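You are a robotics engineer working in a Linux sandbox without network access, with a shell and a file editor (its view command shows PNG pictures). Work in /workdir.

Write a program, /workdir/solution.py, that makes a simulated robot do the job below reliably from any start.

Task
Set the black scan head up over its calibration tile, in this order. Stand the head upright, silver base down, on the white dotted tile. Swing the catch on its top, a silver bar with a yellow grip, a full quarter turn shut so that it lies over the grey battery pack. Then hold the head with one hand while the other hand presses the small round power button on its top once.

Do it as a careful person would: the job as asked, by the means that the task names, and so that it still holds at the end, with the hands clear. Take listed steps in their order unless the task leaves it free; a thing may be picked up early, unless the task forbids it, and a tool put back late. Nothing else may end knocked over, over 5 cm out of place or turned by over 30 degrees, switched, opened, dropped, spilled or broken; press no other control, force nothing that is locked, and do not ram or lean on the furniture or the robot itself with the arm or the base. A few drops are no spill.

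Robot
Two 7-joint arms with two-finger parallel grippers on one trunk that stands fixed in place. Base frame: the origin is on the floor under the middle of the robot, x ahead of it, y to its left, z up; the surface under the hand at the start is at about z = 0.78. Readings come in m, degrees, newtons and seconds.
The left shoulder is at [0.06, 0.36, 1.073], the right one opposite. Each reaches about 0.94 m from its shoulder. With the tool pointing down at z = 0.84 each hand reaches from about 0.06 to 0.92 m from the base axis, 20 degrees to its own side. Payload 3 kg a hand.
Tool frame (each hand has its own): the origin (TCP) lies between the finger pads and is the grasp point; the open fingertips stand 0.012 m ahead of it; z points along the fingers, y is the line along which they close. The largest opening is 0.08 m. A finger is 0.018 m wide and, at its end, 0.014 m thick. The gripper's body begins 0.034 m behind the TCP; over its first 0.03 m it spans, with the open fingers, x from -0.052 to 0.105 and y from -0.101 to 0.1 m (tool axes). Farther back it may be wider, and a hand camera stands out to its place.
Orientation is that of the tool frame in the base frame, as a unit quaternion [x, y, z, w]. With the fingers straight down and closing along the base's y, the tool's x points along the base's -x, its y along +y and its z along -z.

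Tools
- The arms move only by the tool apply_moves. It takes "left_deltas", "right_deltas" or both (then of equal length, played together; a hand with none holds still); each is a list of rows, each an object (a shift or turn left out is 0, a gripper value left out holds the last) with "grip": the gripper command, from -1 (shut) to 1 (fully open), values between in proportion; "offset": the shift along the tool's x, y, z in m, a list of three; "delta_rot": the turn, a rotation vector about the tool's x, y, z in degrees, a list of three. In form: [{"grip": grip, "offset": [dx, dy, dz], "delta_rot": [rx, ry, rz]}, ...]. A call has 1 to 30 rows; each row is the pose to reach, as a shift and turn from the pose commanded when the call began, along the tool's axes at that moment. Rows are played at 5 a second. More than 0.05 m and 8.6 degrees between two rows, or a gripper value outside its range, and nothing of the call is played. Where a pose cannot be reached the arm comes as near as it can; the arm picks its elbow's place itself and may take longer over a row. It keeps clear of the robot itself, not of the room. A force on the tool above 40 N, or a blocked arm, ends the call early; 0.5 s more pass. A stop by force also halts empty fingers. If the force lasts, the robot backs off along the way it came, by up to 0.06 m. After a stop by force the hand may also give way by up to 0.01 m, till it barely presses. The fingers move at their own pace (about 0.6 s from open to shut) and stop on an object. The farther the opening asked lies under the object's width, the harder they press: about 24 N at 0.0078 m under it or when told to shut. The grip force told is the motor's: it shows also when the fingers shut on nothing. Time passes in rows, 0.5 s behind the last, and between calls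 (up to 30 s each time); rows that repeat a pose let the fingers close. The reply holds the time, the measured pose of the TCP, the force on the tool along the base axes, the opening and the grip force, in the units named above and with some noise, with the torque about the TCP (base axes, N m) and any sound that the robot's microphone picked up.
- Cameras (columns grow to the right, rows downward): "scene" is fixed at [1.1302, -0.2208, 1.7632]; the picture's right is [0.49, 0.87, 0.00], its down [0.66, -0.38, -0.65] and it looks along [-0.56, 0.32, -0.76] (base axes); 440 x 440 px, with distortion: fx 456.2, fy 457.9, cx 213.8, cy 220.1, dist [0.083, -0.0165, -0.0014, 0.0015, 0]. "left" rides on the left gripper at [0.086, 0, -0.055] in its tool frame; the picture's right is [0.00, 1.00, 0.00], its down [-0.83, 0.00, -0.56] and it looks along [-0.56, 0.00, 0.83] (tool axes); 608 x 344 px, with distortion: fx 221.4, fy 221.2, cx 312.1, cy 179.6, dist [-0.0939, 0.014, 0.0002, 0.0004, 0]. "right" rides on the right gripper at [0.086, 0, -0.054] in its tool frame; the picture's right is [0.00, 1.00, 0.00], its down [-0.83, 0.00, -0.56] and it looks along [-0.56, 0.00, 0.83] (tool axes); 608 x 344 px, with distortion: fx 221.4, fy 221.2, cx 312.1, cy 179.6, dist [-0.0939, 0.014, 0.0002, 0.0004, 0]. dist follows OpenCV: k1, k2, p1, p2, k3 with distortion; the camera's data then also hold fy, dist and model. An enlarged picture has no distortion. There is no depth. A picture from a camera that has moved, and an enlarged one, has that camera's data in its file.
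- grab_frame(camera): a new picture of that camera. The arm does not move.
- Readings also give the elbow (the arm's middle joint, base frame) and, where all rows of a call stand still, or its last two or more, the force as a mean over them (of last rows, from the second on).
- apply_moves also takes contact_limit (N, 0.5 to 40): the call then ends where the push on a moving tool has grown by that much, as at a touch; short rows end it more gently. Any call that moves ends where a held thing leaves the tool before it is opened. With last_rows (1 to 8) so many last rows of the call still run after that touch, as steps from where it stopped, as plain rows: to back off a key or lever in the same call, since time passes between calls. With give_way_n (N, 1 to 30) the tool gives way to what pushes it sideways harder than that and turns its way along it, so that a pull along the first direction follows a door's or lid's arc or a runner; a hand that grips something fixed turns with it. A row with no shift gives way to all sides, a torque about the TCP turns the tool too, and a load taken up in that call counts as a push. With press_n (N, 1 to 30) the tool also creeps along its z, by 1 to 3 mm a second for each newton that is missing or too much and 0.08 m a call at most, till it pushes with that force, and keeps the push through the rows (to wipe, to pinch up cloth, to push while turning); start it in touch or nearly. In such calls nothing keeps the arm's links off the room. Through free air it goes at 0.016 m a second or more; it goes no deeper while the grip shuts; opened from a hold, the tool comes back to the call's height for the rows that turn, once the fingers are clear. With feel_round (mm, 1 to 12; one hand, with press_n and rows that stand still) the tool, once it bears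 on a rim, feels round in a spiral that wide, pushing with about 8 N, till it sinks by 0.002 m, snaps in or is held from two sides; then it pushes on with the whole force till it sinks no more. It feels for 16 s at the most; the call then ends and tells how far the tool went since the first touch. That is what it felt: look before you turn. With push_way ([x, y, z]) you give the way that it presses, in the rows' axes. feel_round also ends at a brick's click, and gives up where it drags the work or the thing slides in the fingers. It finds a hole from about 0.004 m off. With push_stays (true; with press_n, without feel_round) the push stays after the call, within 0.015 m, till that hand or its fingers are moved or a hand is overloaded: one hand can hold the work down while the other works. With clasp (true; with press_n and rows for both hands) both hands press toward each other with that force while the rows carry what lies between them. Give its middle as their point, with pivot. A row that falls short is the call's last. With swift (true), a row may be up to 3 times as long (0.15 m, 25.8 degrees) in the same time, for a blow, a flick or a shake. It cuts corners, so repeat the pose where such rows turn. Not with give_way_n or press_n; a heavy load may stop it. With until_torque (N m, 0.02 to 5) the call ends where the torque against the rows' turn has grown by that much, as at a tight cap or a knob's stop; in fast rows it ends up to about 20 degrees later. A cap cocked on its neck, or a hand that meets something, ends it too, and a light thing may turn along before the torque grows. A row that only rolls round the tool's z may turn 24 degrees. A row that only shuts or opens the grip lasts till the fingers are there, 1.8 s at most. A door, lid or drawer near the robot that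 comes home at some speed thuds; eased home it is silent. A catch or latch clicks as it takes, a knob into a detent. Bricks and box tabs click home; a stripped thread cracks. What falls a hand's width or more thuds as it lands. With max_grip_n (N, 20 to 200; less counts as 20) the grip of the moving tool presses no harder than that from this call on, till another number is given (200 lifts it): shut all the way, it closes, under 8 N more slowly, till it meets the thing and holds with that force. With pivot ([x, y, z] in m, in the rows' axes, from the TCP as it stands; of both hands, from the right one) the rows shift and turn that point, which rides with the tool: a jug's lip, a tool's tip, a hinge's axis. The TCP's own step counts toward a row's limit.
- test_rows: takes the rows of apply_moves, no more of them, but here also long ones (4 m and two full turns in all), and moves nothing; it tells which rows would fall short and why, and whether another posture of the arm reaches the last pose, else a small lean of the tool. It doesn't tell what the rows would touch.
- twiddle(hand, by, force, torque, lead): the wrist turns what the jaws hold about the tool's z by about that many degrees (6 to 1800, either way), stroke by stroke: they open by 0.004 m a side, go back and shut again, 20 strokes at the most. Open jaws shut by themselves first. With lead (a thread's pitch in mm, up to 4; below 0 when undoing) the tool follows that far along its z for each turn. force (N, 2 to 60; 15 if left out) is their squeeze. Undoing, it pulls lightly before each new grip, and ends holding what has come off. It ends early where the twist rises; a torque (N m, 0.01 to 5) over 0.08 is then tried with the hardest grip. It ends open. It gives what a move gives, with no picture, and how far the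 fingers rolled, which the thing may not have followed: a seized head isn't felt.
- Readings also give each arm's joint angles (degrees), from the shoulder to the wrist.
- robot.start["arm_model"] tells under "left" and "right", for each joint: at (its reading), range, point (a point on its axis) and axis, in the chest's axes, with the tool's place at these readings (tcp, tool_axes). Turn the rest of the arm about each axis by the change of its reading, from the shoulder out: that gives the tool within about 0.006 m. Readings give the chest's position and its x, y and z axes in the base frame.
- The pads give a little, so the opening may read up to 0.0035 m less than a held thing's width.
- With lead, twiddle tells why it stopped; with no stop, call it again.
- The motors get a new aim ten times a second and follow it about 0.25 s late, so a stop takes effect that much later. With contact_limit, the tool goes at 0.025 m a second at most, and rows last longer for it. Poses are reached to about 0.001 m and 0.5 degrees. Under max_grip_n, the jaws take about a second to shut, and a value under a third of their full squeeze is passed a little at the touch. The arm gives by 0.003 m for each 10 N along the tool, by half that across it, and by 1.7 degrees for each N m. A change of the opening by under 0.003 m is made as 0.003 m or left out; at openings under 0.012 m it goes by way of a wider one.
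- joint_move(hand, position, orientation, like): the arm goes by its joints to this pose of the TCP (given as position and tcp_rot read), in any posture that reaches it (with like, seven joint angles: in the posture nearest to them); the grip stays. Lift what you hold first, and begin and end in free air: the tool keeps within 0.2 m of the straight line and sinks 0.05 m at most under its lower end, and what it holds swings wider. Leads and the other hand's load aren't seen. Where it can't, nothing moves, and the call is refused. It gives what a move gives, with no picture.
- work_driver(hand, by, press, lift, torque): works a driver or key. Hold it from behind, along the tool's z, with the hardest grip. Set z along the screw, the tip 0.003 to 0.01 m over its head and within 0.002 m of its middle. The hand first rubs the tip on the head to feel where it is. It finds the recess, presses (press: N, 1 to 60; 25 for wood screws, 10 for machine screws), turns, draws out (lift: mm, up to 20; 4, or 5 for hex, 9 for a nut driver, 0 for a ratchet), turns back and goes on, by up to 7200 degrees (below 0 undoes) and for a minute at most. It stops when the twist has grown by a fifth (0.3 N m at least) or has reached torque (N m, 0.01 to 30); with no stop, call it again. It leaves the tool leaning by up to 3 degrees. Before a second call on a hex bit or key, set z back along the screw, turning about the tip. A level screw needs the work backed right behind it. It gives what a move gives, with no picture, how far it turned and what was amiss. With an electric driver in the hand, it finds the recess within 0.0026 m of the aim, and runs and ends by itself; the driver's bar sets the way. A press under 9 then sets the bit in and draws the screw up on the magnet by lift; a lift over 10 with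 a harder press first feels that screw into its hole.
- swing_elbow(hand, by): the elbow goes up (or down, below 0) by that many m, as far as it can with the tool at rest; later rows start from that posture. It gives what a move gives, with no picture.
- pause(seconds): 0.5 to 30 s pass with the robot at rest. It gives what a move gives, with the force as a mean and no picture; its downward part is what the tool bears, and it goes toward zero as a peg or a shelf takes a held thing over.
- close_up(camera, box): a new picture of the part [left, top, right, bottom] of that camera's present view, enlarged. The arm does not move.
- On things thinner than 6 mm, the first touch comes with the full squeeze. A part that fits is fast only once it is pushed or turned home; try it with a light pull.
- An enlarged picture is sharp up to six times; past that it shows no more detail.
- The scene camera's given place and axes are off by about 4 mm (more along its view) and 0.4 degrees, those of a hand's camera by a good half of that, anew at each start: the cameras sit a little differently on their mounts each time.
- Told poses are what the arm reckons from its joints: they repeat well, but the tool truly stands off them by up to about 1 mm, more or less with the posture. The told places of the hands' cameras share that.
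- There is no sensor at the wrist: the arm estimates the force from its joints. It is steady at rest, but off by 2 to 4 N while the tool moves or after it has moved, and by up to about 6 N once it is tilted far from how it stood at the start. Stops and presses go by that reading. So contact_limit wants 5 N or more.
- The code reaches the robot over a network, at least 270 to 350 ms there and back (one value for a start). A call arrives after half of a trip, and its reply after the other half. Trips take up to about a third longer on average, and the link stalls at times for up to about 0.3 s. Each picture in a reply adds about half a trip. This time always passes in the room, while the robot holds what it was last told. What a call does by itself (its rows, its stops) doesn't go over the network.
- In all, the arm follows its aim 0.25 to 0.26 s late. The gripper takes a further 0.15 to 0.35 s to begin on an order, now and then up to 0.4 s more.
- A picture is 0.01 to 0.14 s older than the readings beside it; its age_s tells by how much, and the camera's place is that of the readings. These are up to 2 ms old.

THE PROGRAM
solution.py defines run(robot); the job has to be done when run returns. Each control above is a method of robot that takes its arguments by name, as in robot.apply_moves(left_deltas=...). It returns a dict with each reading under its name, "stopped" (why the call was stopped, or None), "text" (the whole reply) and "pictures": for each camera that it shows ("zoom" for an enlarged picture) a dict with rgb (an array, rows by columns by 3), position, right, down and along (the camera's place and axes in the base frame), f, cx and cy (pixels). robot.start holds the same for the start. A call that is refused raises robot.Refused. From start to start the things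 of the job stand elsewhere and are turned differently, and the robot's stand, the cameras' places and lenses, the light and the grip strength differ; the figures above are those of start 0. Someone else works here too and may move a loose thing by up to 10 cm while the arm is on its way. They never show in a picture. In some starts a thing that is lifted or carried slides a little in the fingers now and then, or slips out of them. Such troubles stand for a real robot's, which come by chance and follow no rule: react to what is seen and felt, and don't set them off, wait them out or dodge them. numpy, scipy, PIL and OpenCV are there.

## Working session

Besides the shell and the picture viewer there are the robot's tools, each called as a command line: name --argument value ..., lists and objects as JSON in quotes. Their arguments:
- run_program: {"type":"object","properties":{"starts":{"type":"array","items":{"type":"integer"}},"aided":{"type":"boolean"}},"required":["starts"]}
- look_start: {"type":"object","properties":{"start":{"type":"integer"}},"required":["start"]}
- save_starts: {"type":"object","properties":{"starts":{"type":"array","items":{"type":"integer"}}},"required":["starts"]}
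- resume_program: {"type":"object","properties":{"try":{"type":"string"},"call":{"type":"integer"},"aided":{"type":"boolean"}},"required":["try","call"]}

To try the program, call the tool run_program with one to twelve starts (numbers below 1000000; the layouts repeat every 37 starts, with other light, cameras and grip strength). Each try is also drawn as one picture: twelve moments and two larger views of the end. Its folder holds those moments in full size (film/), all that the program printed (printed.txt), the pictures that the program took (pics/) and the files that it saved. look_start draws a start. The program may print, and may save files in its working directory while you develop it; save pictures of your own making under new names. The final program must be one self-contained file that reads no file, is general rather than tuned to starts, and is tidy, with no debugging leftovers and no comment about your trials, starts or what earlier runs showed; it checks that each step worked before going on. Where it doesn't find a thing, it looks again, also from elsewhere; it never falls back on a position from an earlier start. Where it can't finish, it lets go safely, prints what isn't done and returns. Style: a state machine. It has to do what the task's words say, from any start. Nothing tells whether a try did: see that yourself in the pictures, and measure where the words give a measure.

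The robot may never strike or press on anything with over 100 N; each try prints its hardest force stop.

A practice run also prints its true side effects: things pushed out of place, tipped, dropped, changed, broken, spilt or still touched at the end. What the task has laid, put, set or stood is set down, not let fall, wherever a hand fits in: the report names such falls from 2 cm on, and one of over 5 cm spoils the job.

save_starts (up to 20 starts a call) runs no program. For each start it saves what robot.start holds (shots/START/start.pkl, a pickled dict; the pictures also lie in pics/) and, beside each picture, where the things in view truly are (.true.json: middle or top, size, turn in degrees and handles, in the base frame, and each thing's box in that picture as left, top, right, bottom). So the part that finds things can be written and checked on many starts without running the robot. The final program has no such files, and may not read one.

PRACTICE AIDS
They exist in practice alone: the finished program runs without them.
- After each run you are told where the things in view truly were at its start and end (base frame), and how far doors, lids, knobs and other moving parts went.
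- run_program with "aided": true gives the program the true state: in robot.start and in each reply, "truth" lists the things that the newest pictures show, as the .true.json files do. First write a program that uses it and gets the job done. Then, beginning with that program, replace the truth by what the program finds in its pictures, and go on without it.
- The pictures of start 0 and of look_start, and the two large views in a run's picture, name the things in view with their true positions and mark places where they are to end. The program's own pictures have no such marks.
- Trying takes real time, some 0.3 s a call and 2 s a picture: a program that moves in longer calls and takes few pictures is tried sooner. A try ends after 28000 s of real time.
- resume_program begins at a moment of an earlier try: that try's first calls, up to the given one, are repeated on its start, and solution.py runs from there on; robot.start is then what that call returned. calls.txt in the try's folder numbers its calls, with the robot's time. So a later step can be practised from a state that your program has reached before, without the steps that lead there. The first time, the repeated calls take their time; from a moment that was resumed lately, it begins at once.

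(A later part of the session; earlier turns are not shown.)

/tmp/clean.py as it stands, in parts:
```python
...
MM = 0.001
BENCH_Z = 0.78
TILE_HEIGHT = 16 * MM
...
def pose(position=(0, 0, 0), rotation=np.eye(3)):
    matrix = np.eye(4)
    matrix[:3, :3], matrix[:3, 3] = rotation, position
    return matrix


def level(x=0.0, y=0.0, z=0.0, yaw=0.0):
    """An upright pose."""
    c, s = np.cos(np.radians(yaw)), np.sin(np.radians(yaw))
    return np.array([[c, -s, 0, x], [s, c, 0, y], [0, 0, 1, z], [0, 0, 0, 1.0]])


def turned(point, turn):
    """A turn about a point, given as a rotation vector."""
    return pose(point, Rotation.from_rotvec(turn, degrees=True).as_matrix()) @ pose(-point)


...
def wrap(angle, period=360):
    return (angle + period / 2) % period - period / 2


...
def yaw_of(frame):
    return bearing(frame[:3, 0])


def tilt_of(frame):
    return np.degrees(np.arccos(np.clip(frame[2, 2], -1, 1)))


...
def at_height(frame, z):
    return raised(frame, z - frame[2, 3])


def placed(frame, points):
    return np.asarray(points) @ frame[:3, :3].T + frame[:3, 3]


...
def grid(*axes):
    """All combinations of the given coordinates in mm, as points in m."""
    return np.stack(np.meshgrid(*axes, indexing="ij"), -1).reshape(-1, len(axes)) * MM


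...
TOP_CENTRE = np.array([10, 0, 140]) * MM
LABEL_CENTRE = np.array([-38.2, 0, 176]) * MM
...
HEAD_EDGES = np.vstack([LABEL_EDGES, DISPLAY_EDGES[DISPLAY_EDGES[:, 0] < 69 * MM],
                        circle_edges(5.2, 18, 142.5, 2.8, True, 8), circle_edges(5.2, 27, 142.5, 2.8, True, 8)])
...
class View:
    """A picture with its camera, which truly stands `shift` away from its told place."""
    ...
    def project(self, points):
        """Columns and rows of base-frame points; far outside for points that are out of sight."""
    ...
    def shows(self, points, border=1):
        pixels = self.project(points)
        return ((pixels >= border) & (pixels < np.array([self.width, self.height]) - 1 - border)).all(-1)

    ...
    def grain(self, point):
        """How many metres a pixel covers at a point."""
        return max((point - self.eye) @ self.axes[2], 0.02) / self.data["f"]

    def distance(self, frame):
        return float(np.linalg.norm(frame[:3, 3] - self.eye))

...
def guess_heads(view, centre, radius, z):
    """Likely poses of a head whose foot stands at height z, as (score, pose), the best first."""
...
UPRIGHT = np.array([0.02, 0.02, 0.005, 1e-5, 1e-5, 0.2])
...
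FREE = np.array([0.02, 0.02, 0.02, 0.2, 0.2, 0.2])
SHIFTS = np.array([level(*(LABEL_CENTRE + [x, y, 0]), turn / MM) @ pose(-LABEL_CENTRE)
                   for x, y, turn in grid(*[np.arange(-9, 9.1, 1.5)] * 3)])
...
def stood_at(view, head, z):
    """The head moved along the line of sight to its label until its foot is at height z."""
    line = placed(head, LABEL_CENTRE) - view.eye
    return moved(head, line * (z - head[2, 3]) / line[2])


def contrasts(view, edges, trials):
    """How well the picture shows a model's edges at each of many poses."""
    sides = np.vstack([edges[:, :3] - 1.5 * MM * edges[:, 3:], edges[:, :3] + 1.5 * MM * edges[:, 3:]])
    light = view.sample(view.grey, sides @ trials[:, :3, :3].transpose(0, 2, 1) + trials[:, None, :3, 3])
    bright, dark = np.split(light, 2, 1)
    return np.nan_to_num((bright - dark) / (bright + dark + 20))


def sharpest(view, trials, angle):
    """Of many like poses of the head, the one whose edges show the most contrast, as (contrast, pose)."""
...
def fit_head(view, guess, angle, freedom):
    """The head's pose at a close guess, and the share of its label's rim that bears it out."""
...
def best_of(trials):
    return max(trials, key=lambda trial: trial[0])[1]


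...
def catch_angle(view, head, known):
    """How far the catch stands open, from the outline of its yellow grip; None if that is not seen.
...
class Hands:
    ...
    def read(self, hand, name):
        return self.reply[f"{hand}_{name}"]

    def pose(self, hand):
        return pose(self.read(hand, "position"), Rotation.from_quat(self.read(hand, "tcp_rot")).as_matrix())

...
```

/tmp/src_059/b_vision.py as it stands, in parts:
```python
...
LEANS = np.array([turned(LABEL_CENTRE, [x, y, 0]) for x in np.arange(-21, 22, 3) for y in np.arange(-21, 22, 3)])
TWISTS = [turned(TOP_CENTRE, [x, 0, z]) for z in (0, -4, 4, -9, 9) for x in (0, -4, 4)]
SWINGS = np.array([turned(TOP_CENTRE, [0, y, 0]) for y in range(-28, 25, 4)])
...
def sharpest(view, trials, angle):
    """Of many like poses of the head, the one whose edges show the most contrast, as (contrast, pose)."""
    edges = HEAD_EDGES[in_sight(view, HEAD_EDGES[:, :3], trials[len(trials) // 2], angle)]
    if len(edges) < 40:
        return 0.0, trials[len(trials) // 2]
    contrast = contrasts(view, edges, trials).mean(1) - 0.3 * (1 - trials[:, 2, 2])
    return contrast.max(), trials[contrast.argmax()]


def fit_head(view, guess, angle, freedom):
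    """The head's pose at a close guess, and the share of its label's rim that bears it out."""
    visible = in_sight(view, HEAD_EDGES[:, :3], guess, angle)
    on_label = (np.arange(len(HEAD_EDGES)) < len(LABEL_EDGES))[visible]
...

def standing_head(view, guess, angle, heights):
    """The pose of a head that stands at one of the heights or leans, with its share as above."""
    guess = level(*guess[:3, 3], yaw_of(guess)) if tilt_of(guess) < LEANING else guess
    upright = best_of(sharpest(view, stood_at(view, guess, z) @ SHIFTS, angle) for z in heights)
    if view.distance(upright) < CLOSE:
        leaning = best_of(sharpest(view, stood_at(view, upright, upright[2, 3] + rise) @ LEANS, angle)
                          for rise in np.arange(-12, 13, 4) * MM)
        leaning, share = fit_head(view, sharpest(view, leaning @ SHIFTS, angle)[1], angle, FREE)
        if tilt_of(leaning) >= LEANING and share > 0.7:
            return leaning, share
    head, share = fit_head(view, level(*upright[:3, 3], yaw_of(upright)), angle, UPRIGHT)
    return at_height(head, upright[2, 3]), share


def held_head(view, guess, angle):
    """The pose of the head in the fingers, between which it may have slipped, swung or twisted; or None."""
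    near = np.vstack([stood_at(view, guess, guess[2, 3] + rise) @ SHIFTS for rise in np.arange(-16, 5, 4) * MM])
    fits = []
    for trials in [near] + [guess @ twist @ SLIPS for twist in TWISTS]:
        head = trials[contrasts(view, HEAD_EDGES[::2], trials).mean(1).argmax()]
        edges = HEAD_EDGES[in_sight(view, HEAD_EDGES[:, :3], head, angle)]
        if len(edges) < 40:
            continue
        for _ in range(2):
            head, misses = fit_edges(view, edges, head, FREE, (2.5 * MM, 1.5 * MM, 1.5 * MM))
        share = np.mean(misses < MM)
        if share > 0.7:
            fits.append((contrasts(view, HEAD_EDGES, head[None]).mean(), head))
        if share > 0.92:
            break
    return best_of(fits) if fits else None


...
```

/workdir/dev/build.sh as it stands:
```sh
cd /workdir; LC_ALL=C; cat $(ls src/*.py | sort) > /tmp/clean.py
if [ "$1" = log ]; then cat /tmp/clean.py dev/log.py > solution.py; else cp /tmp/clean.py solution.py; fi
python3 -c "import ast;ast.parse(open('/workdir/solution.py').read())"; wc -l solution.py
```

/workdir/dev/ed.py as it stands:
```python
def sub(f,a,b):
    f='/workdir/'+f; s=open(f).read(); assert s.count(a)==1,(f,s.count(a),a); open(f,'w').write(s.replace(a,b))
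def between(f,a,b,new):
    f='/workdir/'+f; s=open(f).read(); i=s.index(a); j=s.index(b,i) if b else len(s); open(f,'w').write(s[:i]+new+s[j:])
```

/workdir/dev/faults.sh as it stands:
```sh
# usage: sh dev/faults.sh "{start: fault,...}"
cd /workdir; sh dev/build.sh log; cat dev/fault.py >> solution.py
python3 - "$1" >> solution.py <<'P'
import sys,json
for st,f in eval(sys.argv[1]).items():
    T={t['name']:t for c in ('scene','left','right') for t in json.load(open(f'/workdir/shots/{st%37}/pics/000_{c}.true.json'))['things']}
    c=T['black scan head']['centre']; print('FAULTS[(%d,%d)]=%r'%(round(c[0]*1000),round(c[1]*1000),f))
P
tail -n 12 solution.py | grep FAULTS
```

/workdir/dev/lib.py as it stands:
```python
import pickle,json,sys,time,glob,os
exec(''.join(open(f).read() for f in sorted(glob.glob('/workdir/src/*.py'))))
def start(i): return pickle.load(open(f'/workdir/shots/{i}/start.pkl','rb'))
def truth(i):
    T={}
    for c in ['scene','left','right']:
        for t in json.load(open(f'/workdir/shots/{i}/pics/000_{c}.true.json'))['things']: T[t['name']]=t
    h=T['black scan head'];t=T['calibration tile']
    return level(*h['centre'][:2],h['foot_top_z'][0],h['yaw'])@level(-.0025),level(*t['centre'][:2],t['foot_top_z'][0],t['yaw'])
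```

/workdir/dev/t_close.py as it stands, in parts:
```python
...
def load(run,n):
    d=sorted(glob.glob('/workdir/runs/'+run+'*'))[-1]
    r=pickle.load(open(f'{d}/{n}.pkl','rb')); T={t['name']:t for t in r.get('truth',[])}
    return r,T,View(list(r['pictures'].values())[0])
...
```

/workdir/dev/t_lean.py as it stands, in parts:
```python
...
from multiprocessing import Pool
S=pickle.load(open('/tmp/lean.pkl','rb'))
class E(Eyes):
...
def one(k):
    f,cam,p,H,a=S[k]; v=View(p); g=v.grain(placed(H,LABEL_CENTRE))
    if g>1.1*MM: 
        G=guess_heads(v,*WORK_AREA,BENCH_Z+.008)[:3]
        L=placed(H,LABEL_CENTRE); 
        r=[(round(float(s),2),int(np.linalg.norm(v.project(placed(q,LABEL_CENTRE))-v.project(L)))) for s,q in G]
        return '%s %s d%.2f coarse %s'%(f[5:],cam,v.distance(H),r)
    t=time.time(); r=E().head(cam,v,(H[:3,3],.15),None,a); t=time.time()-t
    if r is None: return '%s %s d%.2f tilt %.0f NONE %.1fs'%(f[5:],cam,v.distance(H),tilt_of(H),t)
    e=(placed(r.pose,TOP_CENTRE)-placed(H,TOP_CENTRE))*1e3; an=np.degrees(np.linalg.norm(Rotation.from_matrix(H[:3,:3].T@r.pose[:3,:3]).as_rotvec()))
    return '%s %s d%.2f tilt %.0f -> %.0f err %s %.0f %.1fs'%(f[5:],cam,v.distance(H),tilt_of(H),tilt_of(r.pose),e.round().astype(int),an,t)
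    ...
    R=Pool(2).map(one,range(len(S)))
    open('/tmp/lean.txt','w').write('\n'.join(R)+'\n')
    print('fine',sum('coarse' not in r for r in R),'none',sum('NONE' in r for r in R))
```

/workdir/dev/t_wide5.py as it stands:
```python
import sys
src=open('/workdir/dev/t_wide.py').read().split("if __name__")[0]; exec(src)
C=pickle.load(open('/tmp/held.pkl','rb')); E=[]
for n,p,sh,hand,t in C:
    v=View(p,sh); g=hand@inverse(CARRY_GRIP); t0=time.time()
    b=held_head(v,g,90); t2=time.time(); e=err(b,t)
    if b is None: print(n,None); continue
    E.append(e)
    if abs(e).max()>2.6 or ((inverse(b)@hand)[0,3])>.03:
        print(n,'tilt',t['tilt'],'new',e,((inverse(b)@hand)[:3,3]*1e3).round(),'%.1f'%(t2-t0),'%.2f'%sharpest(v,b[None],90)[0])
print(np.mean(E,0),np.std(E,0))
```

```bash
cd /workdir; cat > dev/t_up0.py <<'E'
exec(open('dev/lib.py').read())
import random
out=[]
for d in sorted(glob.glob('runs/*')):
    seen=set()
    for f in sorted(glob.glob(d+'/p[0-9]*.pkl')):
        r=pickle.load(open(f,'rb'))
        T={t['name']:t for t in r.get('truth',[])}
        h=T.get('black scan head')
        if not(h and h['tilt']==0 and 'pack catch lever' in T and min(abs(h['foot_top_z'][0]-z) for z in(.78,.796))<.0015): continue
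        H=level(*h['centre'][:2],h['foot_top_z'][0],h['yaw'])@level(-.0025)
        for cam,p in r['pictures'].items():
            v=View(p); L=placed(H,LABEL_CENTRE)
            if not v.shows(L,20) or not .25<v.distance(H)<1 or v.grain(L)>1.1*MM: continue
            if cam=='zoom' and not v.shows(placed(H,HEAD_EDGES[:,:3])).all(): continue
            key=(cam,tuple(v.eye.round(2)),tuple(H[:3,3].round(2)))
            if key in seen: continue
            seen.add(key); out.append((f,cam,p,H,T['pack catch lever']['now']))
print(len(out)); random.seed(1); random.shuffle(out)
pickle.dump(out[:500],open('/tmp/up.pkl','wb'))
E
time python3 dev/t_up0.py
cat > dev/t_lean3.py <<'E'
exec(open('dev/lib.py').read())
from multiprocessing import Pool
S=pickle.load(open('/tmp/%s.pkl'%sys.argv[1],'rb'))
WIDE=np.array([level(*(LABEL_CENTRE + [x, y, 0]), turn / MM) @ pose(-LABEL_CENTRE) for x,y,turn in grid(np.arange(-12,13,2),np.arange(-12,13,2),np.arange(-9,10,3))])
L6=np.array([turned(LABEL_CENTRE,[x,y,0]) for x in range(-18,19,6) for y in range(-18,19,6) if np.hypot(x,y)<22])
def upr(g): return level(*placed(g,LABEL_CENTRE),yaw_of(g))@pose(-LABEL_CENTRE)
def clear(view,h): return contrasts(view,HEAD_EDGES,h[None]).mean()
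def A(view,guess,angle):
    g=upr(guess); c=[]
    for l in L6:
        trials=stood_at(view,g@l,BENCH_Z+.01)@WIDE
        s=contrasts(view,HEAD_EDGES[::3],trials).mean(1); c.append((s.max(),trials[s.argmax()]))
    c.sort(key=lambda t:-t[0]); fits=[]
    for _,h in c[:8]:
        h=fit_head(view,h,angle,FREE)[0]
        h,share=fit_head(view,h,angle,FREE); fits.append((clear(view,h),(h,share)))
    return best_of(fits)
def one(k):
    f,cam,p,H,a=S[k]; v=View(p); L=placed(H,LABEL_CENTRE)
    if v.grain(L)>1.1*MM: return None
    G=[q for s,q in guess_heads(v,H[:3,3],.15,BENCH_Z+.008)[:3] if 1e3*v.grain(L)*np.linalg.norm(v.project(placed(q,LABEL_CENTRE))-v.project(L))<15 and abs(wrap(yaw_of(q)-yaw_of(H)))<30]
    g=G[0] if G else H@level(.004,-.005,.003,3)
    t=time.time(); h,share=A(v,g,a); t=time.time()-t
    u=best_of(sharpest(v,stood_at(v,upr(g),z)@SHIFTS,a) for z in (BENCH_Z,BENCH_Z+TILE_HEIGHT)); u,us=fit_head(v,u,a,UPRIGHT)
    e=np.linalg.norm(placed(h,TOP_CENTRE)-placed(H,TOP_CENTRE))*1e3; an=np.degrees(np.linalg.norm(Rotation.from_matrix(H[:3,:3].T@h[:3,:3]).as_rotvec()))
    return (f[5:],cam,round(v.distance(H),2),round(tilt_of(H)),'G' if G else 'E',round(share,2),round(e),round(an),round(tilt_of(h)),round(float(clear(v,h)),3),round(float(clear(v,u)),3),round(us,2),round(t,1))
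if __name__=='__main__':
    R=[r for r in Pool(2).map(one,range(len(S))) if r]
    pickle.dump(R,open('/tmp/%s_res.pkl'%sys.argv[1],'wb'))
    print(len(R),sum(r[5]>.85 and r[7]<4 for r in R))
    for r in sorted(R,key=lambda r:r[2]):
        if sys.argv[1]=='lean' and (not(r[5]>.85 and r[7]<4) or r[9]<1.3*r[10]) or sys.argv[1]=='up' and r[8]>=6: print(*r)
E
python3 dev/t_lean3.py lean; python3 dev/t_lean3.py up
```

```text
1076
92 82
055_start19/p052.pkl left 0.31 11 G 1.0 3 0 11 0.544 0.447 0.74 0.5
055_start19/p121.pkl left 0.32 11 G 1.0 3 0 11 0.522 0.45 0.81 0.5
055_start9/p150.pkl left 0.32 12 G 1.0 2 1 12 0.522 0.463 0.67 0.5
058_start19/p052.pkl left 0.32 11 G 1.0 3 1 11 0.546 0.452 0.74 0.5
058_start19/p092.pkl left 0.32 11 G 1.0 3 1 12 0.546 0.457 0.75 0.6
058_start19/p161.pkl left 0.32 11 G 1.0 3 0 11 0.54 0.478 0.85 0.5
023_start81/p092.pkl zoom 0.46 17 G 1.0 3 0 17 0.48 0.396 0.76 0.5
023_start81/p263.pkl zoom 0.46 16 G 1.0 4 1 16 0.487 0.387 0.83 0.5
023_start81/p314.pkl zoom 0.46 17 G 1.0 3 0 17 0.466 0.37 0.82 0.5
055_start9/p045.pkl zoom 0.46 12 G 1.0 1 1 12 0.532 0.474 0.81 0.4
055_start9/p066.pkl zoom 0.46 12 G 1.0 1 1 12 0.529 0.485 0.9 0.5
058_start10/p046.pkl zoom 0.46 17 G 1.0 4 0 17 0.501 0.46 0.92 0.4
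058_start10/p107.pkl zoom 0.46 17 G 1.0 4 0 17 0.511 0.419 0.76 0.5
055_start19/p044.pkl zoom 0.47 11 G 1.0 3 0 11 0.531 0.466 0.83 0.4
055_start19/p063.pkl zoom 0.47 11 G 1.0 4 0 11 0.524 0.464 0.76 0.5
055_start8/p051.pkl zoom 0.47 17 G 1.0 3 0 16 0.491 0.391 0.6 0.5
055_start8/p145.pkl zoom 0.47 17 G 1.0 3 0 16 0.478 0.385 0.68 0.5
055_start8/p198.pkl zoom 0.47 17 G 1.0 4 0 16 0.479 0.38 0.68 0.5
058_start19/p043.pkl zoom 0.47 11 G 1.0 3 0 11 0.531 0.465 0.83 0.5
058_start19/p063.pkl zoom 0.47 11 G 1.0 3 0 11 0.53 0.469 0.76 0.5
058_start19/p103.pkl zoom 0.47 11 G 1.0 3 0 11 0.528 0.474 0.79 0.6
058_start8/p048.pkl zoom 0.47 16 G 1.0 3 1 15 0.483 0.429 0.76 0.5
058_start8/p088.pkl zoom 0.59 16 G 1.0 5 1 15 0.499 0.384 0.83 0.4
023_start81/p207.pkl zoom 0.68 16 G 0.83 1 16 5 0.338 0.309 0.75 0.5
055_start8/p110.pkl zoom 0.71 17 G 0.86 5 11 9 0.427 0.354 0.79 0.4
058_start10/p072.pkl zoom 0.75 17 G 0.81 48 32 19 0.164 0.145 0.79 0.4
055_start8/p123.pkl zoom 0.78 17 E 0.69 5 1 16 0.375 0.103 0.61 0.4
058_start8/p123.pkl zoom 0.78 16 E 0.53 8 0 16 0.381 0.112 0.22 0.5
055_start8/p075.pkl zoom 0.83 17 E 0.01 25 17 16 0.023 0.008 0.01 0.5
058_start8/p073.pkl zoom 0.83 16 E 0.0 35 30 18 0.033 0.012 0.03 0.4
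058_start10/p053.pkl zoom 0.92 17 G 0.0 13 1 17 0.418 0.22 0.45 0.4
055_start8/p059.pkl zoom 1.07 17 G 0.82 17 26 2 0.339 0.332 0.81 0.5
023_start81/p100.pkl zoom 1.89 17 E 0.11 21 31 14 0.015 0.011 0.0 0.4
500 438
023_start56/p040.pkl left 0.26 0 G 0.96 6 7 7 0.275 0.327 1.0 0.4
055_start7/p050.pkl right 0.26 0 E 0.64 23 22 22 0.281 0.36 1.0 0.5
030_start73/p025.pkl left 0.26 0 G 0.9 8 8 8 0.28 0.377 1.0 0.4
024_start72/p002.pkl right 0.26 0 E 0.99 11 18 18 0.276 0.251 1.0 0.3
053_start68/p143.pkl left 0.26 0 G 0.79 17 25 25 0.286 0.295 1.0 0.3
024_start72/p000.pkl right 0.26 0 E 0.99 13 20 20 0.21 0.188 1.0 0.3
020_start40/p011.pkl left 0.26 0 G 0.86 16 25 25 0.293 0.355 1.0 0.3
028_start61/p024.pkl left 0.26 0 G 0.96 10 16 16 0.28 0.333 1.0 0.3
053_start68/p197.pkl left 0.26 0 G 0.81 16 25 25 0.277 0.304 1.0 0.3
023_start54/p094.pkl right 0.27 0 G 0.72 46 23 23 0.228 0.241 1.0 0.4
021_start59/p010.pkl left 0.27 0 G 0.94 10 9 9 0.225 0.215 1.0 0.7
056_start1/p063.pkl left 0.27 0 G 0.78 31 11 11 0.227 0.152 0.7 0.4
021_start45/p052.pkl right 0.27 0 G 0.68 37 16 16 0.137 0.157 1.0 0.3
057_start8/p069.pkl right 0.27 0 G 0.69 37 22 22 0.211 0.179 0.83 0.3
053_start44/p073.pkl left 0.27 0 G 0.68 27 15 15 0.209 0.154 0.83 0.3
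022_start48/p048.pkl left 0.27 0 E 0.62 49 21 21 0.142 0.168 1.0 0.3
028_start73/p064.pkl right 0.27 0 G 0.82 6 10 10 0.147 0.155 1.0 0.3
022_start47/p050.pkl right 0.27 0 G 0.8 13 16 15 0.214 0.255 1.0 0.3
023_start71/p077.pkl right 0.27 0 G 0.74 50 19 18 0.149 0.187 1.0 0.3
053_start60/p085.pkl left 0.27 0 G 0.72 20 18 18 0.321 0.294 1.0 0.3
028_start62/p068.pkl left 0.27 0 G 0.77 40 23 23 0.194 0.182 0.83 0.3
025_start46/p114.pkl right 0.27 0 G 0.73 53 22 22 0.133 0.147 1.0 0.4
053_start227/p087.pkl left 0.27 0 G 0.92 4 6 6 0.311 0.357 1.0 0.3
030_start68/p064.pkl left 0.27 0 G 0.61 35 22 19 0.125 0.093 0.85 0.3
028_start60/p010.pkl right 0.27 0 E 0.94 15 20 20 0.202 0.233 1.0 0.3
057_start7/p054.pkl left 0.27 0 G 0.94 13 8 8 0.167 0.086 0.83 0.3
028_start64/p010.pkl right 0.27 0 G 0.96 18 20 19 0.206 0.23 1.0 0.3
027_start41/p082.pkl left 0.28 0 E 0.68 58 23 22 0.166 0.172 1.0 0.4
022_start52/p089.pkl right 0.28 0 G 0.75 38 13 13 0.147 0.173 1.0 0.4
021_start57/p078.pkl right 0.28 0 G 0.65 39 19 19 0.159 0.165 1.0 0.4
025_start52/p106.pkl right 0.28 0 G 0.68 33 12 12 0.155 0.168 1.0 0.3
022_start46/p048.pkl right 0.28 0 G 0.68 65 21 20 0.142 0.143 1.0 0.3
055_start8/p354.pkl right 0.28 0 G 0.8 8 10 10 0.139 0.158 1.0 0.3
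057_start9/p140.pkl right 0.28 0 G 0.71 40 15 14 0.149 0.175 1.0 0.3
021_start59/p063.pkl left 0.28 0 G 0.92 8 8 8 0.163 0.086 0.85 0.3
016_start40/p110.pkl right 0.28 0 G 0.82 47 17 16 0.17 0.088 0.85 0.3
028_start64/p074.pkl right 0.28 0 G 0.73 38 13 13 0.139 0.172 1.0 0.3
025_start81/p023.pkl right 0.32 0 G 0.97 3 10 10 0.408 0.403 1.0 0.5
023_start81/p023.pkl right 0.32 0 G 0.97 3 9 9 0.414 0.412 1.0 0.5
055_start10/p008.pkl left 0.32 0 G 0.97 3 10 10 0.475 0.494 1.0 0.3
055_start35/p009.pkl right 0.32 0 G 0.97 3 9 9 0.472 0.5 1.0 0.3
028_start61/p022.pkl left 0.33 0 G 0.74 1 10 10 0.447 0.495 1.0 0.4
056_start10/p008.pkl left 0.33 0 G 0.86 3 10 10 0.459 0.49 1.0 0.3
057_start1/p051.pkl left 0.34 0 G 0.69 28 24 24 0.296 0.332 1.0 0.4
053_start68/p278.pkl left 0.34 0 G 0.69 30 23 23 0.33 0.353 1.0 0.5
027_start58/p065.pkl left 0.34 0 G 0.52 38 20 20 0.269 0.28 1.0 0.3
053_start44/p071.pkl left 0.34 0 G 0.69 30 23 23 0.27 0.31 1.0 0.3
020_start41/p069.pkl left 0.34 0 G 1.0 6 7 7 0.299 0.373 1.0 0.3
021_start43/p062.pkl left 0.34 0 G 0.77 24 20 20 0.378 0.367 1.0 0.3
021_start44/p064.pkl left 0.34 0 G 0.7 24 12 12 0.292 0.316 1.0 0.3
053_start251/p003.pkl zoom 0.6 0 G 0.89 11 12 11 0.39 0.379 1.0 0.5
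real	0m15.819s
user	0m10.901s
sys	0m2.744s
```

```bash
cd /workdir; python3 - <<'E'
import pickle,numpy as np
R=pickle.load(open('/tmp/lean_res.pkl','rb'))
G=[r for r in R if r[5]>.85 and r[7]<4]
print(sorted(r[9] for r in G)[:14])
print(sorted(round(r[9]*r[5]/max(r[10]*r[11],1e-3),2) for r in G)[:14])
print(sorted(r[11] for r in G)[-14:])
R=pickle.load(open('/tmp/up_res.pkl','rb'))
for r in R:
    if r[8]>=6 and r[5]>.85 and r[9]*r[5]>1.0*r[10]*r[11]: print(r, round(r[9]*r[5]/(r[10]*r[11]),2))
print(sum(r[11]>.85 for r in R),sum(r[11]>.95 for r in R))
E
grep -n "LEANS\|SHIFTS\|LEANING\|CLOSE\|sharpest\|fit_head" src/*.py | cut -c1-150
```

```text
[0.244, 0.259, 0.283, 0.305, 0.313, 0.316, 0.321, 0.324, 0.331, 0.341, 0.347, 0.35, 0.351, 0.354]
[np.float64(1.18), np.float64(1.21), np.float64(1.33), np.float64(1.37), np.float64(1.38), np.float64(1.39), np.float64(1.41), np.float64(1.43), np.float64(1.48), np.float64(1.49), np.float64(1.49), np.float64(1.5), np.float64(1.52), np.float64(1.54)]
[np.float64(0.86), np.float64(0.88), np.float64(0.89), np.float64(0.89), np.float64(0.89), np.float64(0.9), np.float64(0.9), np.float64(0.92), np.float64(0.92), np.float64(0.93), np.float64(0.93), np.float64(0.97), np.float64(1.0), np.float64(1.0)]
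('024_start72/p002.pkl', 'right', 0.26, 0, 'E', np.float64(0.99), 11, 18, 18, 0.276, 0.251, np.float64(1.0), 0.3) 1.09
('024_start72/p000.pkl', 'right', 0.26, 0, 'E', np.float64(0.99), 13, 20, 20, 0.21, 0.188, np.float64(1.0), 0.3) 1.11
('057_start7/p054.pkl', 'left', 0.27, 0, 'G', np.float64(0.94), 13, 8, 8, 0.167, 0.086, np.float64(0.83), 0.3) 2.2
('021_start59/p063.pkl', 'left', 0.28, 0, 'G', np.float64(0.92), 8, 8, 8, 0.163, 0.086, np.float64(0.85), 0.3) 2.05
482 476
src/b_vision.py:251:CLOSE = 0.45
src/b_vision.py:252:LEANING = 6
src/b_vision.py:257:SHIFTS = np.array([level(*(LABEL_CENTRE + [x, y, 0]), turn / MM) @ pose(-LABEL_CENTRE)
src/b_vision.py:259:LEANS = np.array([turned(LABEL_CENTRE, [x, y, 0]) for x in np.arange(-21, 22, 3) for y in np.arange(-21, 22, 3)])
src/b_vision.py:287:def sharpest(view, trials, angle):
src/b_vision.py:296:def fit_head(view, guess, angle, freedom):
src/b_vision.py:312:    guess = level(*guess[:3, 3], yaw_of(guess)) if tilt_of(guess) < LEANING else guess
src/b_vision.py:313:    upright = best_of(sharpest(view, stood_at(view, guess, z) @ SHIFTS, angle) for z in heights)
src/b_vision.py:314:    if view.distance(upright) < CLOSE:
src/b_vision.py:315:        leaning = best_of(sharpest(view, stood_at(view, upright, upright[2, 3] + rise) @ LEANS, angle)
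src/b_vision.py:317:        leaning, share = fit_head(view, sharpest(view, leaning @ SHIFTS, angle)[1], angle, FREE)
src/b_vision.py:318:        if tilt_of(leaning) >= LEANING and share > 0.7:
src/b_vision.py:320:    head, share = fit_head(view, level(*upright[:3, 3], yaw_of(upright)), angle, UPRIGHT)
src/b_vision.py:326:    near = np.vstack([stood_at(view, guess, guess[2, 3] + rise) @ SHIFTS for rise in np.arange(-16, 5, 4) * MM])
src/f_job.py:39:        return self.head[2, 3] > BENCH_Z + TILE_HEIGHT / 2 and tilt_of(self.head) < LEANING
src/f_job.py:47:        if seen.distance < CLOSE and self.tile is not None and self.on_tile():
```

```bash
cd /workdir; python3 - <<'E'
import pickle,numpy as np
R=pickle.load(open('/tmp/lean_res.pkl','rb'))
for r in R:
    if r[11]>.92: print(*r)
exec(open('dev/ed.py').read())
between('src/b_vision.py','CLOSE = 0.45','TWISTS =','''def label_shifts(reach, step, turn_step):
    """Small shifts (mm) of the head, with turns about its label."""
    steps = np.arange(-reach, reach + 0.1, step)
    return np.array([level(*(LABEL_CENTRE + [x, y, 0]), turn / MM) @ pose(-LABEL_CENTRE)
                     for x, y, turn in grid(steps, steps, np.arange(-9, 9.1, turn_step))])


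CLOSE = 0.45
LEANING = 6
FLAT = np.array([0.02, 0.02, 1e-5, 1e-5, 1e-5, 0.2])
UPRIGHT = np.array([0.02, 0.02, 0.005, 1e-5, 1e-5, 0.2])
SHIFTED = np.array([0.01, 0.01, 0.01, 1e-5, 1e-5, 1e-5])
FREE = np.array([0.02, 0.02, 0.02, 0.2, 0.2, 0.2])
SHIFTS, WIDE_SHIFTS = label_shifts(9, 1.5, 1.5), label_shifts(12, 2, 3)
LEANS = [turned(LABEL_CENTRE, lean / MM) for lean in grid(*[np.arange(-18, 19, 6)] * 2, 0)
         if np.linalg.norm(lean / MM) < 22]
''')
sub('src/b_vision.py','''    contrast = contrasts(view, edges, trials).mean(1) - 0.3 * (1 - trials[:, 2, 2])
    return contrast.max(), trials[contrast.argmax()]
''','''    contrast = contrasts(view, edges, trials).mean(1)
    return contrast.max(), trials[contrast.argmax()]


def clearness(view, head):
    return contrasts(view, HEAD_EDGES, head[None]).mean()
''')
between('src/b_vision.py','def standing_head','def held_head','''def leaning_head(view, guess, angle):
    """The pose of a head that leans with an edge of its foot on the bench, with its share as above."""
    rough = [sharpest(view, stood_at(view, guess @ lean, BENCH_Z + 0.01) @ WIDE_SHIFTS, angle) for lean in LEANS]
    fits = [fit_head(view, fit_head(view, head, angle, FREE)[0], angle, FREE)
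            for _, head in sorted(rough, key=lambda trial: -trial[0])[:8]]
    return max(fits, key=lambda fit: clearness(view, fit[0]))


def standing_head(view, guess, angle, heights):
    """The pose of a head that stands at one of the heights or leans, with its share as above."""
    guess = level(*placed(guess, LABEL_CENTRE), yaw_of(guess)) @ pose(-LABEL_CENTRE)
    upright = best_of(sharpest(view, stood_at(view, guess, z) @ SHIFTS, angle) for z in heights)
    head, share = fit_head(view, upright, angle, UPRIGHT)
    if share < 0.96:
        leaning, its_share = leaning_head(view, guess, angle)
        if (tilt_of(leaning) >= LEANING and its_share > 0.85
                and its_share * clearness(view, leaning) > max(1.15 * share * clearness(view, head), 0.2)):
            return leaning, its_share
    return at_height(head, upright[2, 3]), share


''')
sub('src/b_vision.py','fits.append((contrasts(view, HEAD_EDGES, head[None]).mean(), head))','fits.append((clearness(view, head), head))')
E
sed -i "s#pickle.load(open('/tmp/lean.pkl','rb'))#pickle.load(open('/tmp/%s.pkl'%sys.argv[1],'rb'))#; s#/tmp/lean.txt'#/tmp/%s.txt'%sys.argv[1]#; s#(H\[:3,3\],.15),None,a)#(H[:3,3],.15),H@level(.006,-.008,0,3) if len(sys.argv)>2 else None,a)#" dev/t_lean.py
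python3 dev/t_lean.py lean;  grep -v coarse /tmp/lean.txt | sort -k3,3 | awk '$6=="NONE" || $(NF-1)>3' | cut -c1-90; python3 dev/t_lean.py lean e; grep -v coarse /tmp/lean.txt | sort -k3,3 | awk '$6=="NONE" || $(NF-1)>3' | cut -c1-90
```

```text
023_start81/p279.pkl left 0.33 16 G 1.0 4 0 16 0.483 0.323 0.93 0.5
055_start8/p297.pkl left 0.34 17 G 1.0 1 2 15 0.39 0.216 0.93 0.5
055_start8/p306.pkl left 0.26 17 E 1.0 3 0 16 0.38 0.186 1.0 0.4
055_start9/p152.pkl left 0.26 12 E 1.0 2 0 12 0.367 0.206 1.0 0.5
058_start8/p142.pkl left 0.26 16 E 1.0 3 1 15 0.367 0.163 0.97 0.4
fine 92 none 20
023_start81/p131.pkl left d0.26 tilt 17 NONE 1.1s
055_start11/p065.pkl right d0.26 tilt 13 NONE 1.3s
055_start8/p306.pkl left d0.26 tilt 17 NONE 0.2s
055_start9/p152.pkl left d0.26 tilt 12 NONE 0.1s
057_start9/p092.pkl left d0.26 tilt 17 NONE 0.1s
058_start10/p165.pkl left d0.26 tilt 17 NONE 0.1s
058_start8/p142.pkl left d0.26 tilt 16 NONE 0.1s
024_start72/p004.pkl right d0.27 tilt 11 NONE 0.1s
024_start72/p005.pkl right d0.27 tilt 21 NONE 0.1s
055_start8/p297.pkl left d0.34 tilt 17 NONE 0.1s
055_start8/p110.pkl zoom d0.71 tilt 17 -> 9 err [-4  2 -1] 11 1.4s
058_start10/p072.pkl zoom d0.75 tilt 17 NONE 0.1s
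055_start8/p123.pkl zoom d0.78 tilt 17 NONE 2.3s
058_start8/p123.pkl zoom d0.78 tilt 16 NONE 4.4s
055_start8/p075.pkl zoom d0.83 tilt 17 NONE 0.8s
058_start8/p073.pkl zoom d0.83 tilt 16 NONE 1.6s
023_start81/p089.pkl zoom d0.89 tilt 17 NONE 0.1s
023_start81/p266.pkl zoom d0.89 tilt 16 NONE 0.1s
058_start10/p053.pkl zoom d0.92 tilt 17 NONE 2.3s
058_start10/p049.pkl zoom d0.93 tilt 17 NONE 0.1s
023_start81/p100.pkl zoom d1.89 tilt 17 NONE 0.1s
fine 92 none 7
055_start9/p152.pkl left d0.26 tilt 12 -> 0 err [ 0 -4 -9] 12 0.3s
058_start10/p072.pkl zoom d0.75 tilt 17 NONE 0.9s
055_start8/p123.pkl zoom d0.78 tilt 17 NONE 4.8s
058_start8/p123.pkl zoom d0.78 tilt 16 NONE 6.0s
055_start8/p075.pkl zoom d0.83 tilt 17 NONE 1.8s
058_start8/p073.pkl zoom d0.83 tilt 16 NONE 2.2s
058_start10/p053.pkl zoom d0.92 tilt 17 NONE 3.3s
023_start81/p100.pkl zoom d1.89 tilt 17 NONE 1.0s
```

```bash
cd /workdir; python3 - <<'E'
exec(open('dev/ed.py').read())
sub('src/b_vision.py','''    guess = level(*placed(guess, LABEL_CENTRE), yaw_of(guess)) @ pose(-LABEL_CENTRE)
    upright = best_of(sharpest(view, stood_at(view, guess, z) @ SHIFTS, angle) for z in heights)
    head, share = fit_head(view, upright, angle, UPRIGHT)
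    if share < 0.96:
        leaning, its_share = leaning_head(view, guess, angle)
''','''    plumb = level(*placed(guess, LABEL_CENTRE), yaw_of(guess)) @ pose(-LABEL_CENTRE)
    upright = best_of(sharpest(view, stood_at(view, plumb, z) @ SHIFTS, angle) for z in heights)
    head, share = fit_head(view, upright, angle, UPRIGHT)
    if share < 0.96 or tilt_of(guess) >= LEANING:
        leaning, its_share = leaning_head(view, plumb, angle)
''')
E
python3 dev/t_lean.py lean e; grep -v coarse /tmp/lean.txt | sort -k3,3 | awk '$6=="NONE" || $(NF-1)>3' | cut -c1-90
python3 dev/t_lean.py up e; grep -v coarse /tmp/up.txt | sort -k3,3 | awk '$6=="NONE" || $(NF-1)>3' | cut -c1-90; cp /tmp/up.txt /tmp/up_new.txt
mv src /tmp/src_new; cp -r /tmp/src_059 src; python3 dev/t_lean.py up e; grep -v coarse /tmp/up.txt | sort -k3,3 | awk '$6=="NONE" || $(NF-1)>3' | cut -c1-90; rm -r src; mv /tmp/src_new src
```

```text
fine 92 none 7
058_start10/p072.pkl zoom d0.75 tilt 17 NONE 1.0s
055_start8/p123.pkl zoom d0.78 tilt 17 NONE 5.3s
058_start8/p123.pkl zoom d0.78 tilt 16 NONE 6.0s
055_start8/p075.pkl zoom d0.83 tilt 17 NONE 1.6s
058_start8/p073.pkl zoom d0.83 tilt 16 NONE 2.1s
058_start10/p053.pkl zoom d0.92 tilt 17 NONE 3.3s
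023_start81/p100.pkl zoom d1.89 tilt 17 NONE 1.4s
fine 500 none 7
055_start1/p050.pkl left d0.26 tilt 0 NONE 1.1s
055_start35/p011.pkl right d0.26 tilt 0 -> 25 err [-13   0  -7] 25 1.0s
055_start7/p050.pkl right d0.26 tilt 0 NONE 1.2s
056_start35/p011.pkl right d0.26 tilt 0 -> 25 err [-13  -1  -7] 25 1.1s
057_start35/p011.pkl right d0.26 tilt 0 -> 24 err [-13  -1  -6] 24 1.3s
023_start48/p040.pkl left d0.27 tilt 0 NONE 0.2s
028_start64/p010.pkl right d0.27 tilt 0 NONE 0.8s
056_start1/p063.pkl left d0.27 tilt 0 NONE 2.7s
022_start51/p008.pkl left d0.37 tilt 0 NONE 0.2s
058_start2/p035.pkl left d0.41 tilt 0 NONE 0.5s
fine 500 none 7
021_start44/p030.pkl right d0.26 tilt 0 -> 21 err [11  8  3] 21 0.4s
024_start72/p002.pkl right d0.26 tilt 0 -> 21 err [9 8 0] 21 0.3s
028_start61/p024.pkl left d0.26 tilt 0 -> 19 err [10  6  0] 19 0.3s
055_start1/p050.pkl left d0.26 tilt 0 NONE 0.3s
055_start7/p050.pkl right d0.26 tilt 0 NONE 0.3s
022_start47/p050.pkl right d0.27 tilt 0 -> 9 err [ -4 -12   5] 10 0.3s
023_start48/p040.pkl left d0.27 tilt 0 -> 9 err [-2  5  4] 9 0.3s
028_start60/p010.pkl right d0.27 tilt 0 -> 9 err [0 5 2] 9 0.2s
028_start64/p010.pkl right d0.27 tilt 0 NONE 0.3s
028_start73/p064.pkl right d0.27 tilt 0 -> 21 err [ -8 -10  -1] 21 0.3s
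056_start1/p063.pkl left d0.27 tilt 0 NONE 0.7s
021_start59/p063.pkl left d0.28 tilt 0 NONE 0.4s
022_start51/p049.pkl left d0.34 tilt 0 -> 9 err [15  4 -8] 9 0.3s
027_start41/p068.pkl left d0.34 tilt 0 -> 8 err [ 6  4 -3] 8 0.5s
028_start66/p110.pkl right d0.34 tilt 0 -> 21 err [-12   6  10] 21 0.3s
030_start53/p049.pkl left d0.34 tilt 0 -> 7 err [12  5 -9] 7 0.3s
056_start9/p089.pkl right d0.34 tilt 0 -> 19 err [-14   2   8] 19 0.3s
020_start41/p062.pkl left d0.35 tilt 0 -> 6 err [ 6  4 -5] 6 0.3s
022_start55/p049.pkl left d0.35 tilt 0 -> 7 err [ 7  3 -5] 7 0.3s
055_start7/p072.pkl left d0.36 tilt 0 -> 9 err [ 6  5 -4] 9 0.3s
056_start1/p049.pkl left d0.36 tilt 0 -> 9 err [5 6 1] 9 0.3s
022_start51/p008.pkl left d0.37 tilt 0 NONE 0.3s
058_start2/p035.pkl left d0.41 tilt 0 NONE 0.5s
```

```bash
cd /workdir; python3 - <<'E'
exec(open('dev/ed.py').read())
sub('src/b_vision.py','def label_shifts(reach, step, turn_step):','def label_shifts(step, turn_step):')
sub('src/b_vision.py','np.arange(-reach, reach + 0.1, step)','np.arange(-12, 12.1, step)')
sub('src/b_vision.py','SHIFTS, WIDE_SHIFTS = label_shifts(9, 1.5, 1.5), label_shifts(12, 2, 3)','SHIFTS, COARSE_SHIFTS = label_shifts(1.5, 1.5), label_shifts(2, 3)')
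sub('src/b_vision.py','@ WIDE_SHIFTS','@ COARSE_SHIFTS')
E
python3 dev/t_lean.py lean e; grep -v coarse /tmp/lean.txt | sort -k3,3 | awk '$6=="NONE" || $(NF-1)>3' | cut -c1-90
python3 dev/t_lean.py up e; grep -v coarse /tmp/up.txt | sort -k3,3 | awk '$6=="NONE" || $(NF-1)>3' | cut -c1-90
python3 dev/t_wide5.py | tail -5
```

```text
fine 92 none 7
058_start10/p072.pkl zoom d0.75 tilt 17 NONE 0.8s
055_start8/p123.pkl zoom d0.78 tilt 17 NONE 3.2s
058_start8/p123.pkl zoom d0.78 tilt 16 NONE 4.5s
055_start8/p075.pkl zoom d0.83 tilt 17 NONE 1.3s
058_start8/p073.pkl zoom d0.83 tilt 16 NONE 1.8s
058_start10/p053.pkl zoom d0.92 tilt 17 NONE 2.8s
023_start81/p100.pkl zoom d1.89 tilt 17 NONE 0.8s
fine 500 none 4
055_start1/p050.pkl left d0.26 tilt 0 NONE 1.4s
056_start1/p063.pkl left d0.27 tilt 0 NONE 2.1s
022_start51/p008.pkl left d0.37 tilt 0 NONE 0.3s
058_start2/p035.pkl left d0.41 tilt 0 NONE 0.7s
058_start19 27 tilt 11 new [ 0.7  0.5  0.2 -0.1] [ 52.  -0. 143.] 0.3 0.52
058_start8 31 tilt 14 new [0.1 0.8 0.8 0.6] [ 56.  -0. 137.] 0.7 0.54
058_start9 28 tilt 22 new [ 1.  -0.9  0.4 -0.2] [ 70.   1. 123.] 1.4 0.53
058_start9 32 tilt 21 new [ 0.6 -1.5  0.1 -0.6] [ 71.   1. 123.] 1.0 0.57
[1.01491713 0.36574586 1.07127072 0.07845304] [0.67377769 0.64047472 0.53253593 0.45702598]
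```

```bash
cd /workdir; cat > dev/t_none.py <<'E'
exec(open('dev/lib.py').read())
S=pickle.load(open('/tmp/up.pkl','rb')); ims=[]
for f,cam,p,H,a in S:
    if f[5:] in ('055_start1/p050.pkl','056_start1/p063.pkl','022_start51/p008.pkl','058_start2/p035.pkl'):
        v=View(p); im=p['rgb'].copy()
        for q in v.project(placed(H,HEAD_EDGES[::2,:3])): cv2.circle(im,tuple(int(x) for x in q),1,(255,0,0),-1)
        h,s=standing_head(v,H,a,(BENCH_Z,BENCH_Z+.016)); print(f,a,s,catch_angle(v,h,a))
        ims.append(im)
cv2.imwrite('dev/v.png',np.vstack([np.hstack(ims[:2]),np.hstack(ims[2:4])])[...,::-1])
E
python3 dev/t_none.py
```

```text
runs/056_start1/p063.pkl -0.0 0.5606060606060606 0.0
runs/055_start1/p050.pkl 90.0 0.5277777777777778 90.0
runs/058_start2/p035.pkl 90.0 1.0 None
runs/022_start51/p008.pkl 90.0 1.0 None
```

View /workdir/dev/v.png

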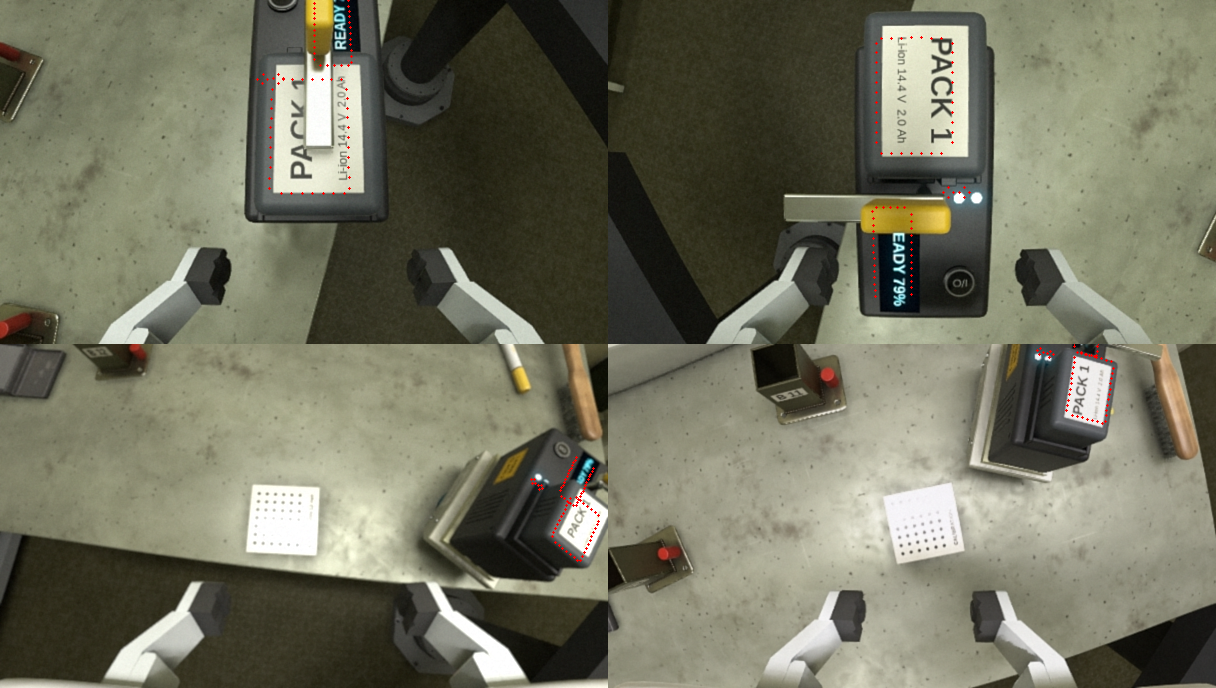

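```bash
cd /workdir; grep -h "^FAULT" runs/058_start*/printed.txt runs/057_start*/printed.txt; ls -d runs/058* runs/057*; sh dev/faults.sh "{8:('drop',.066),10:('drop',.07),19:('drop',.062),9:('drop',.06),11:('drop',.064),34:('drop',.06)}"
```

```text
FAULT ('drop', 0.064)
FAULT ('drop', 0.072)
FAULT ('drop', 0.066)
FAULT ('slide', 0.07)
FAULT ('drop', 0.064)
FAULT ('drop', 0.066)
FAULT ('slide', 0.066)
FAULT ('slide', 0.062)
FAULT ('slide', 0.07)
FAULT ('slide', 0.072)
FAULT ('slide', 0.066)
FAULT ('slide', 0.068)
FAULT ('drop', 0.06)
FAULT ('drop', 0.066)
runs/057_start1
runs/057_start10
runs/057_start11
runs/057_start19
runs/057_start35
runs/057_start7
runs/057_start8
runs/057_start9
runs/058_start10
runs/058_start19
runs/058_start2
runs/058_start3
runs/058_start8
runs/058_start9
1815 solution.py
FAULTS[(641,103)]=('drop', 0.066)
FAULTS[(604,-8)]=('drop', 0.07)
FAULTS[(525,-25)]=('drop', 0.062)
FAULTS[(506,-21)]=('drop', 0.06)
FAULTS[(691,-137)]=('drop', 0.064)
FAULTS[(524,-5)]=('drop', 0.06)
```

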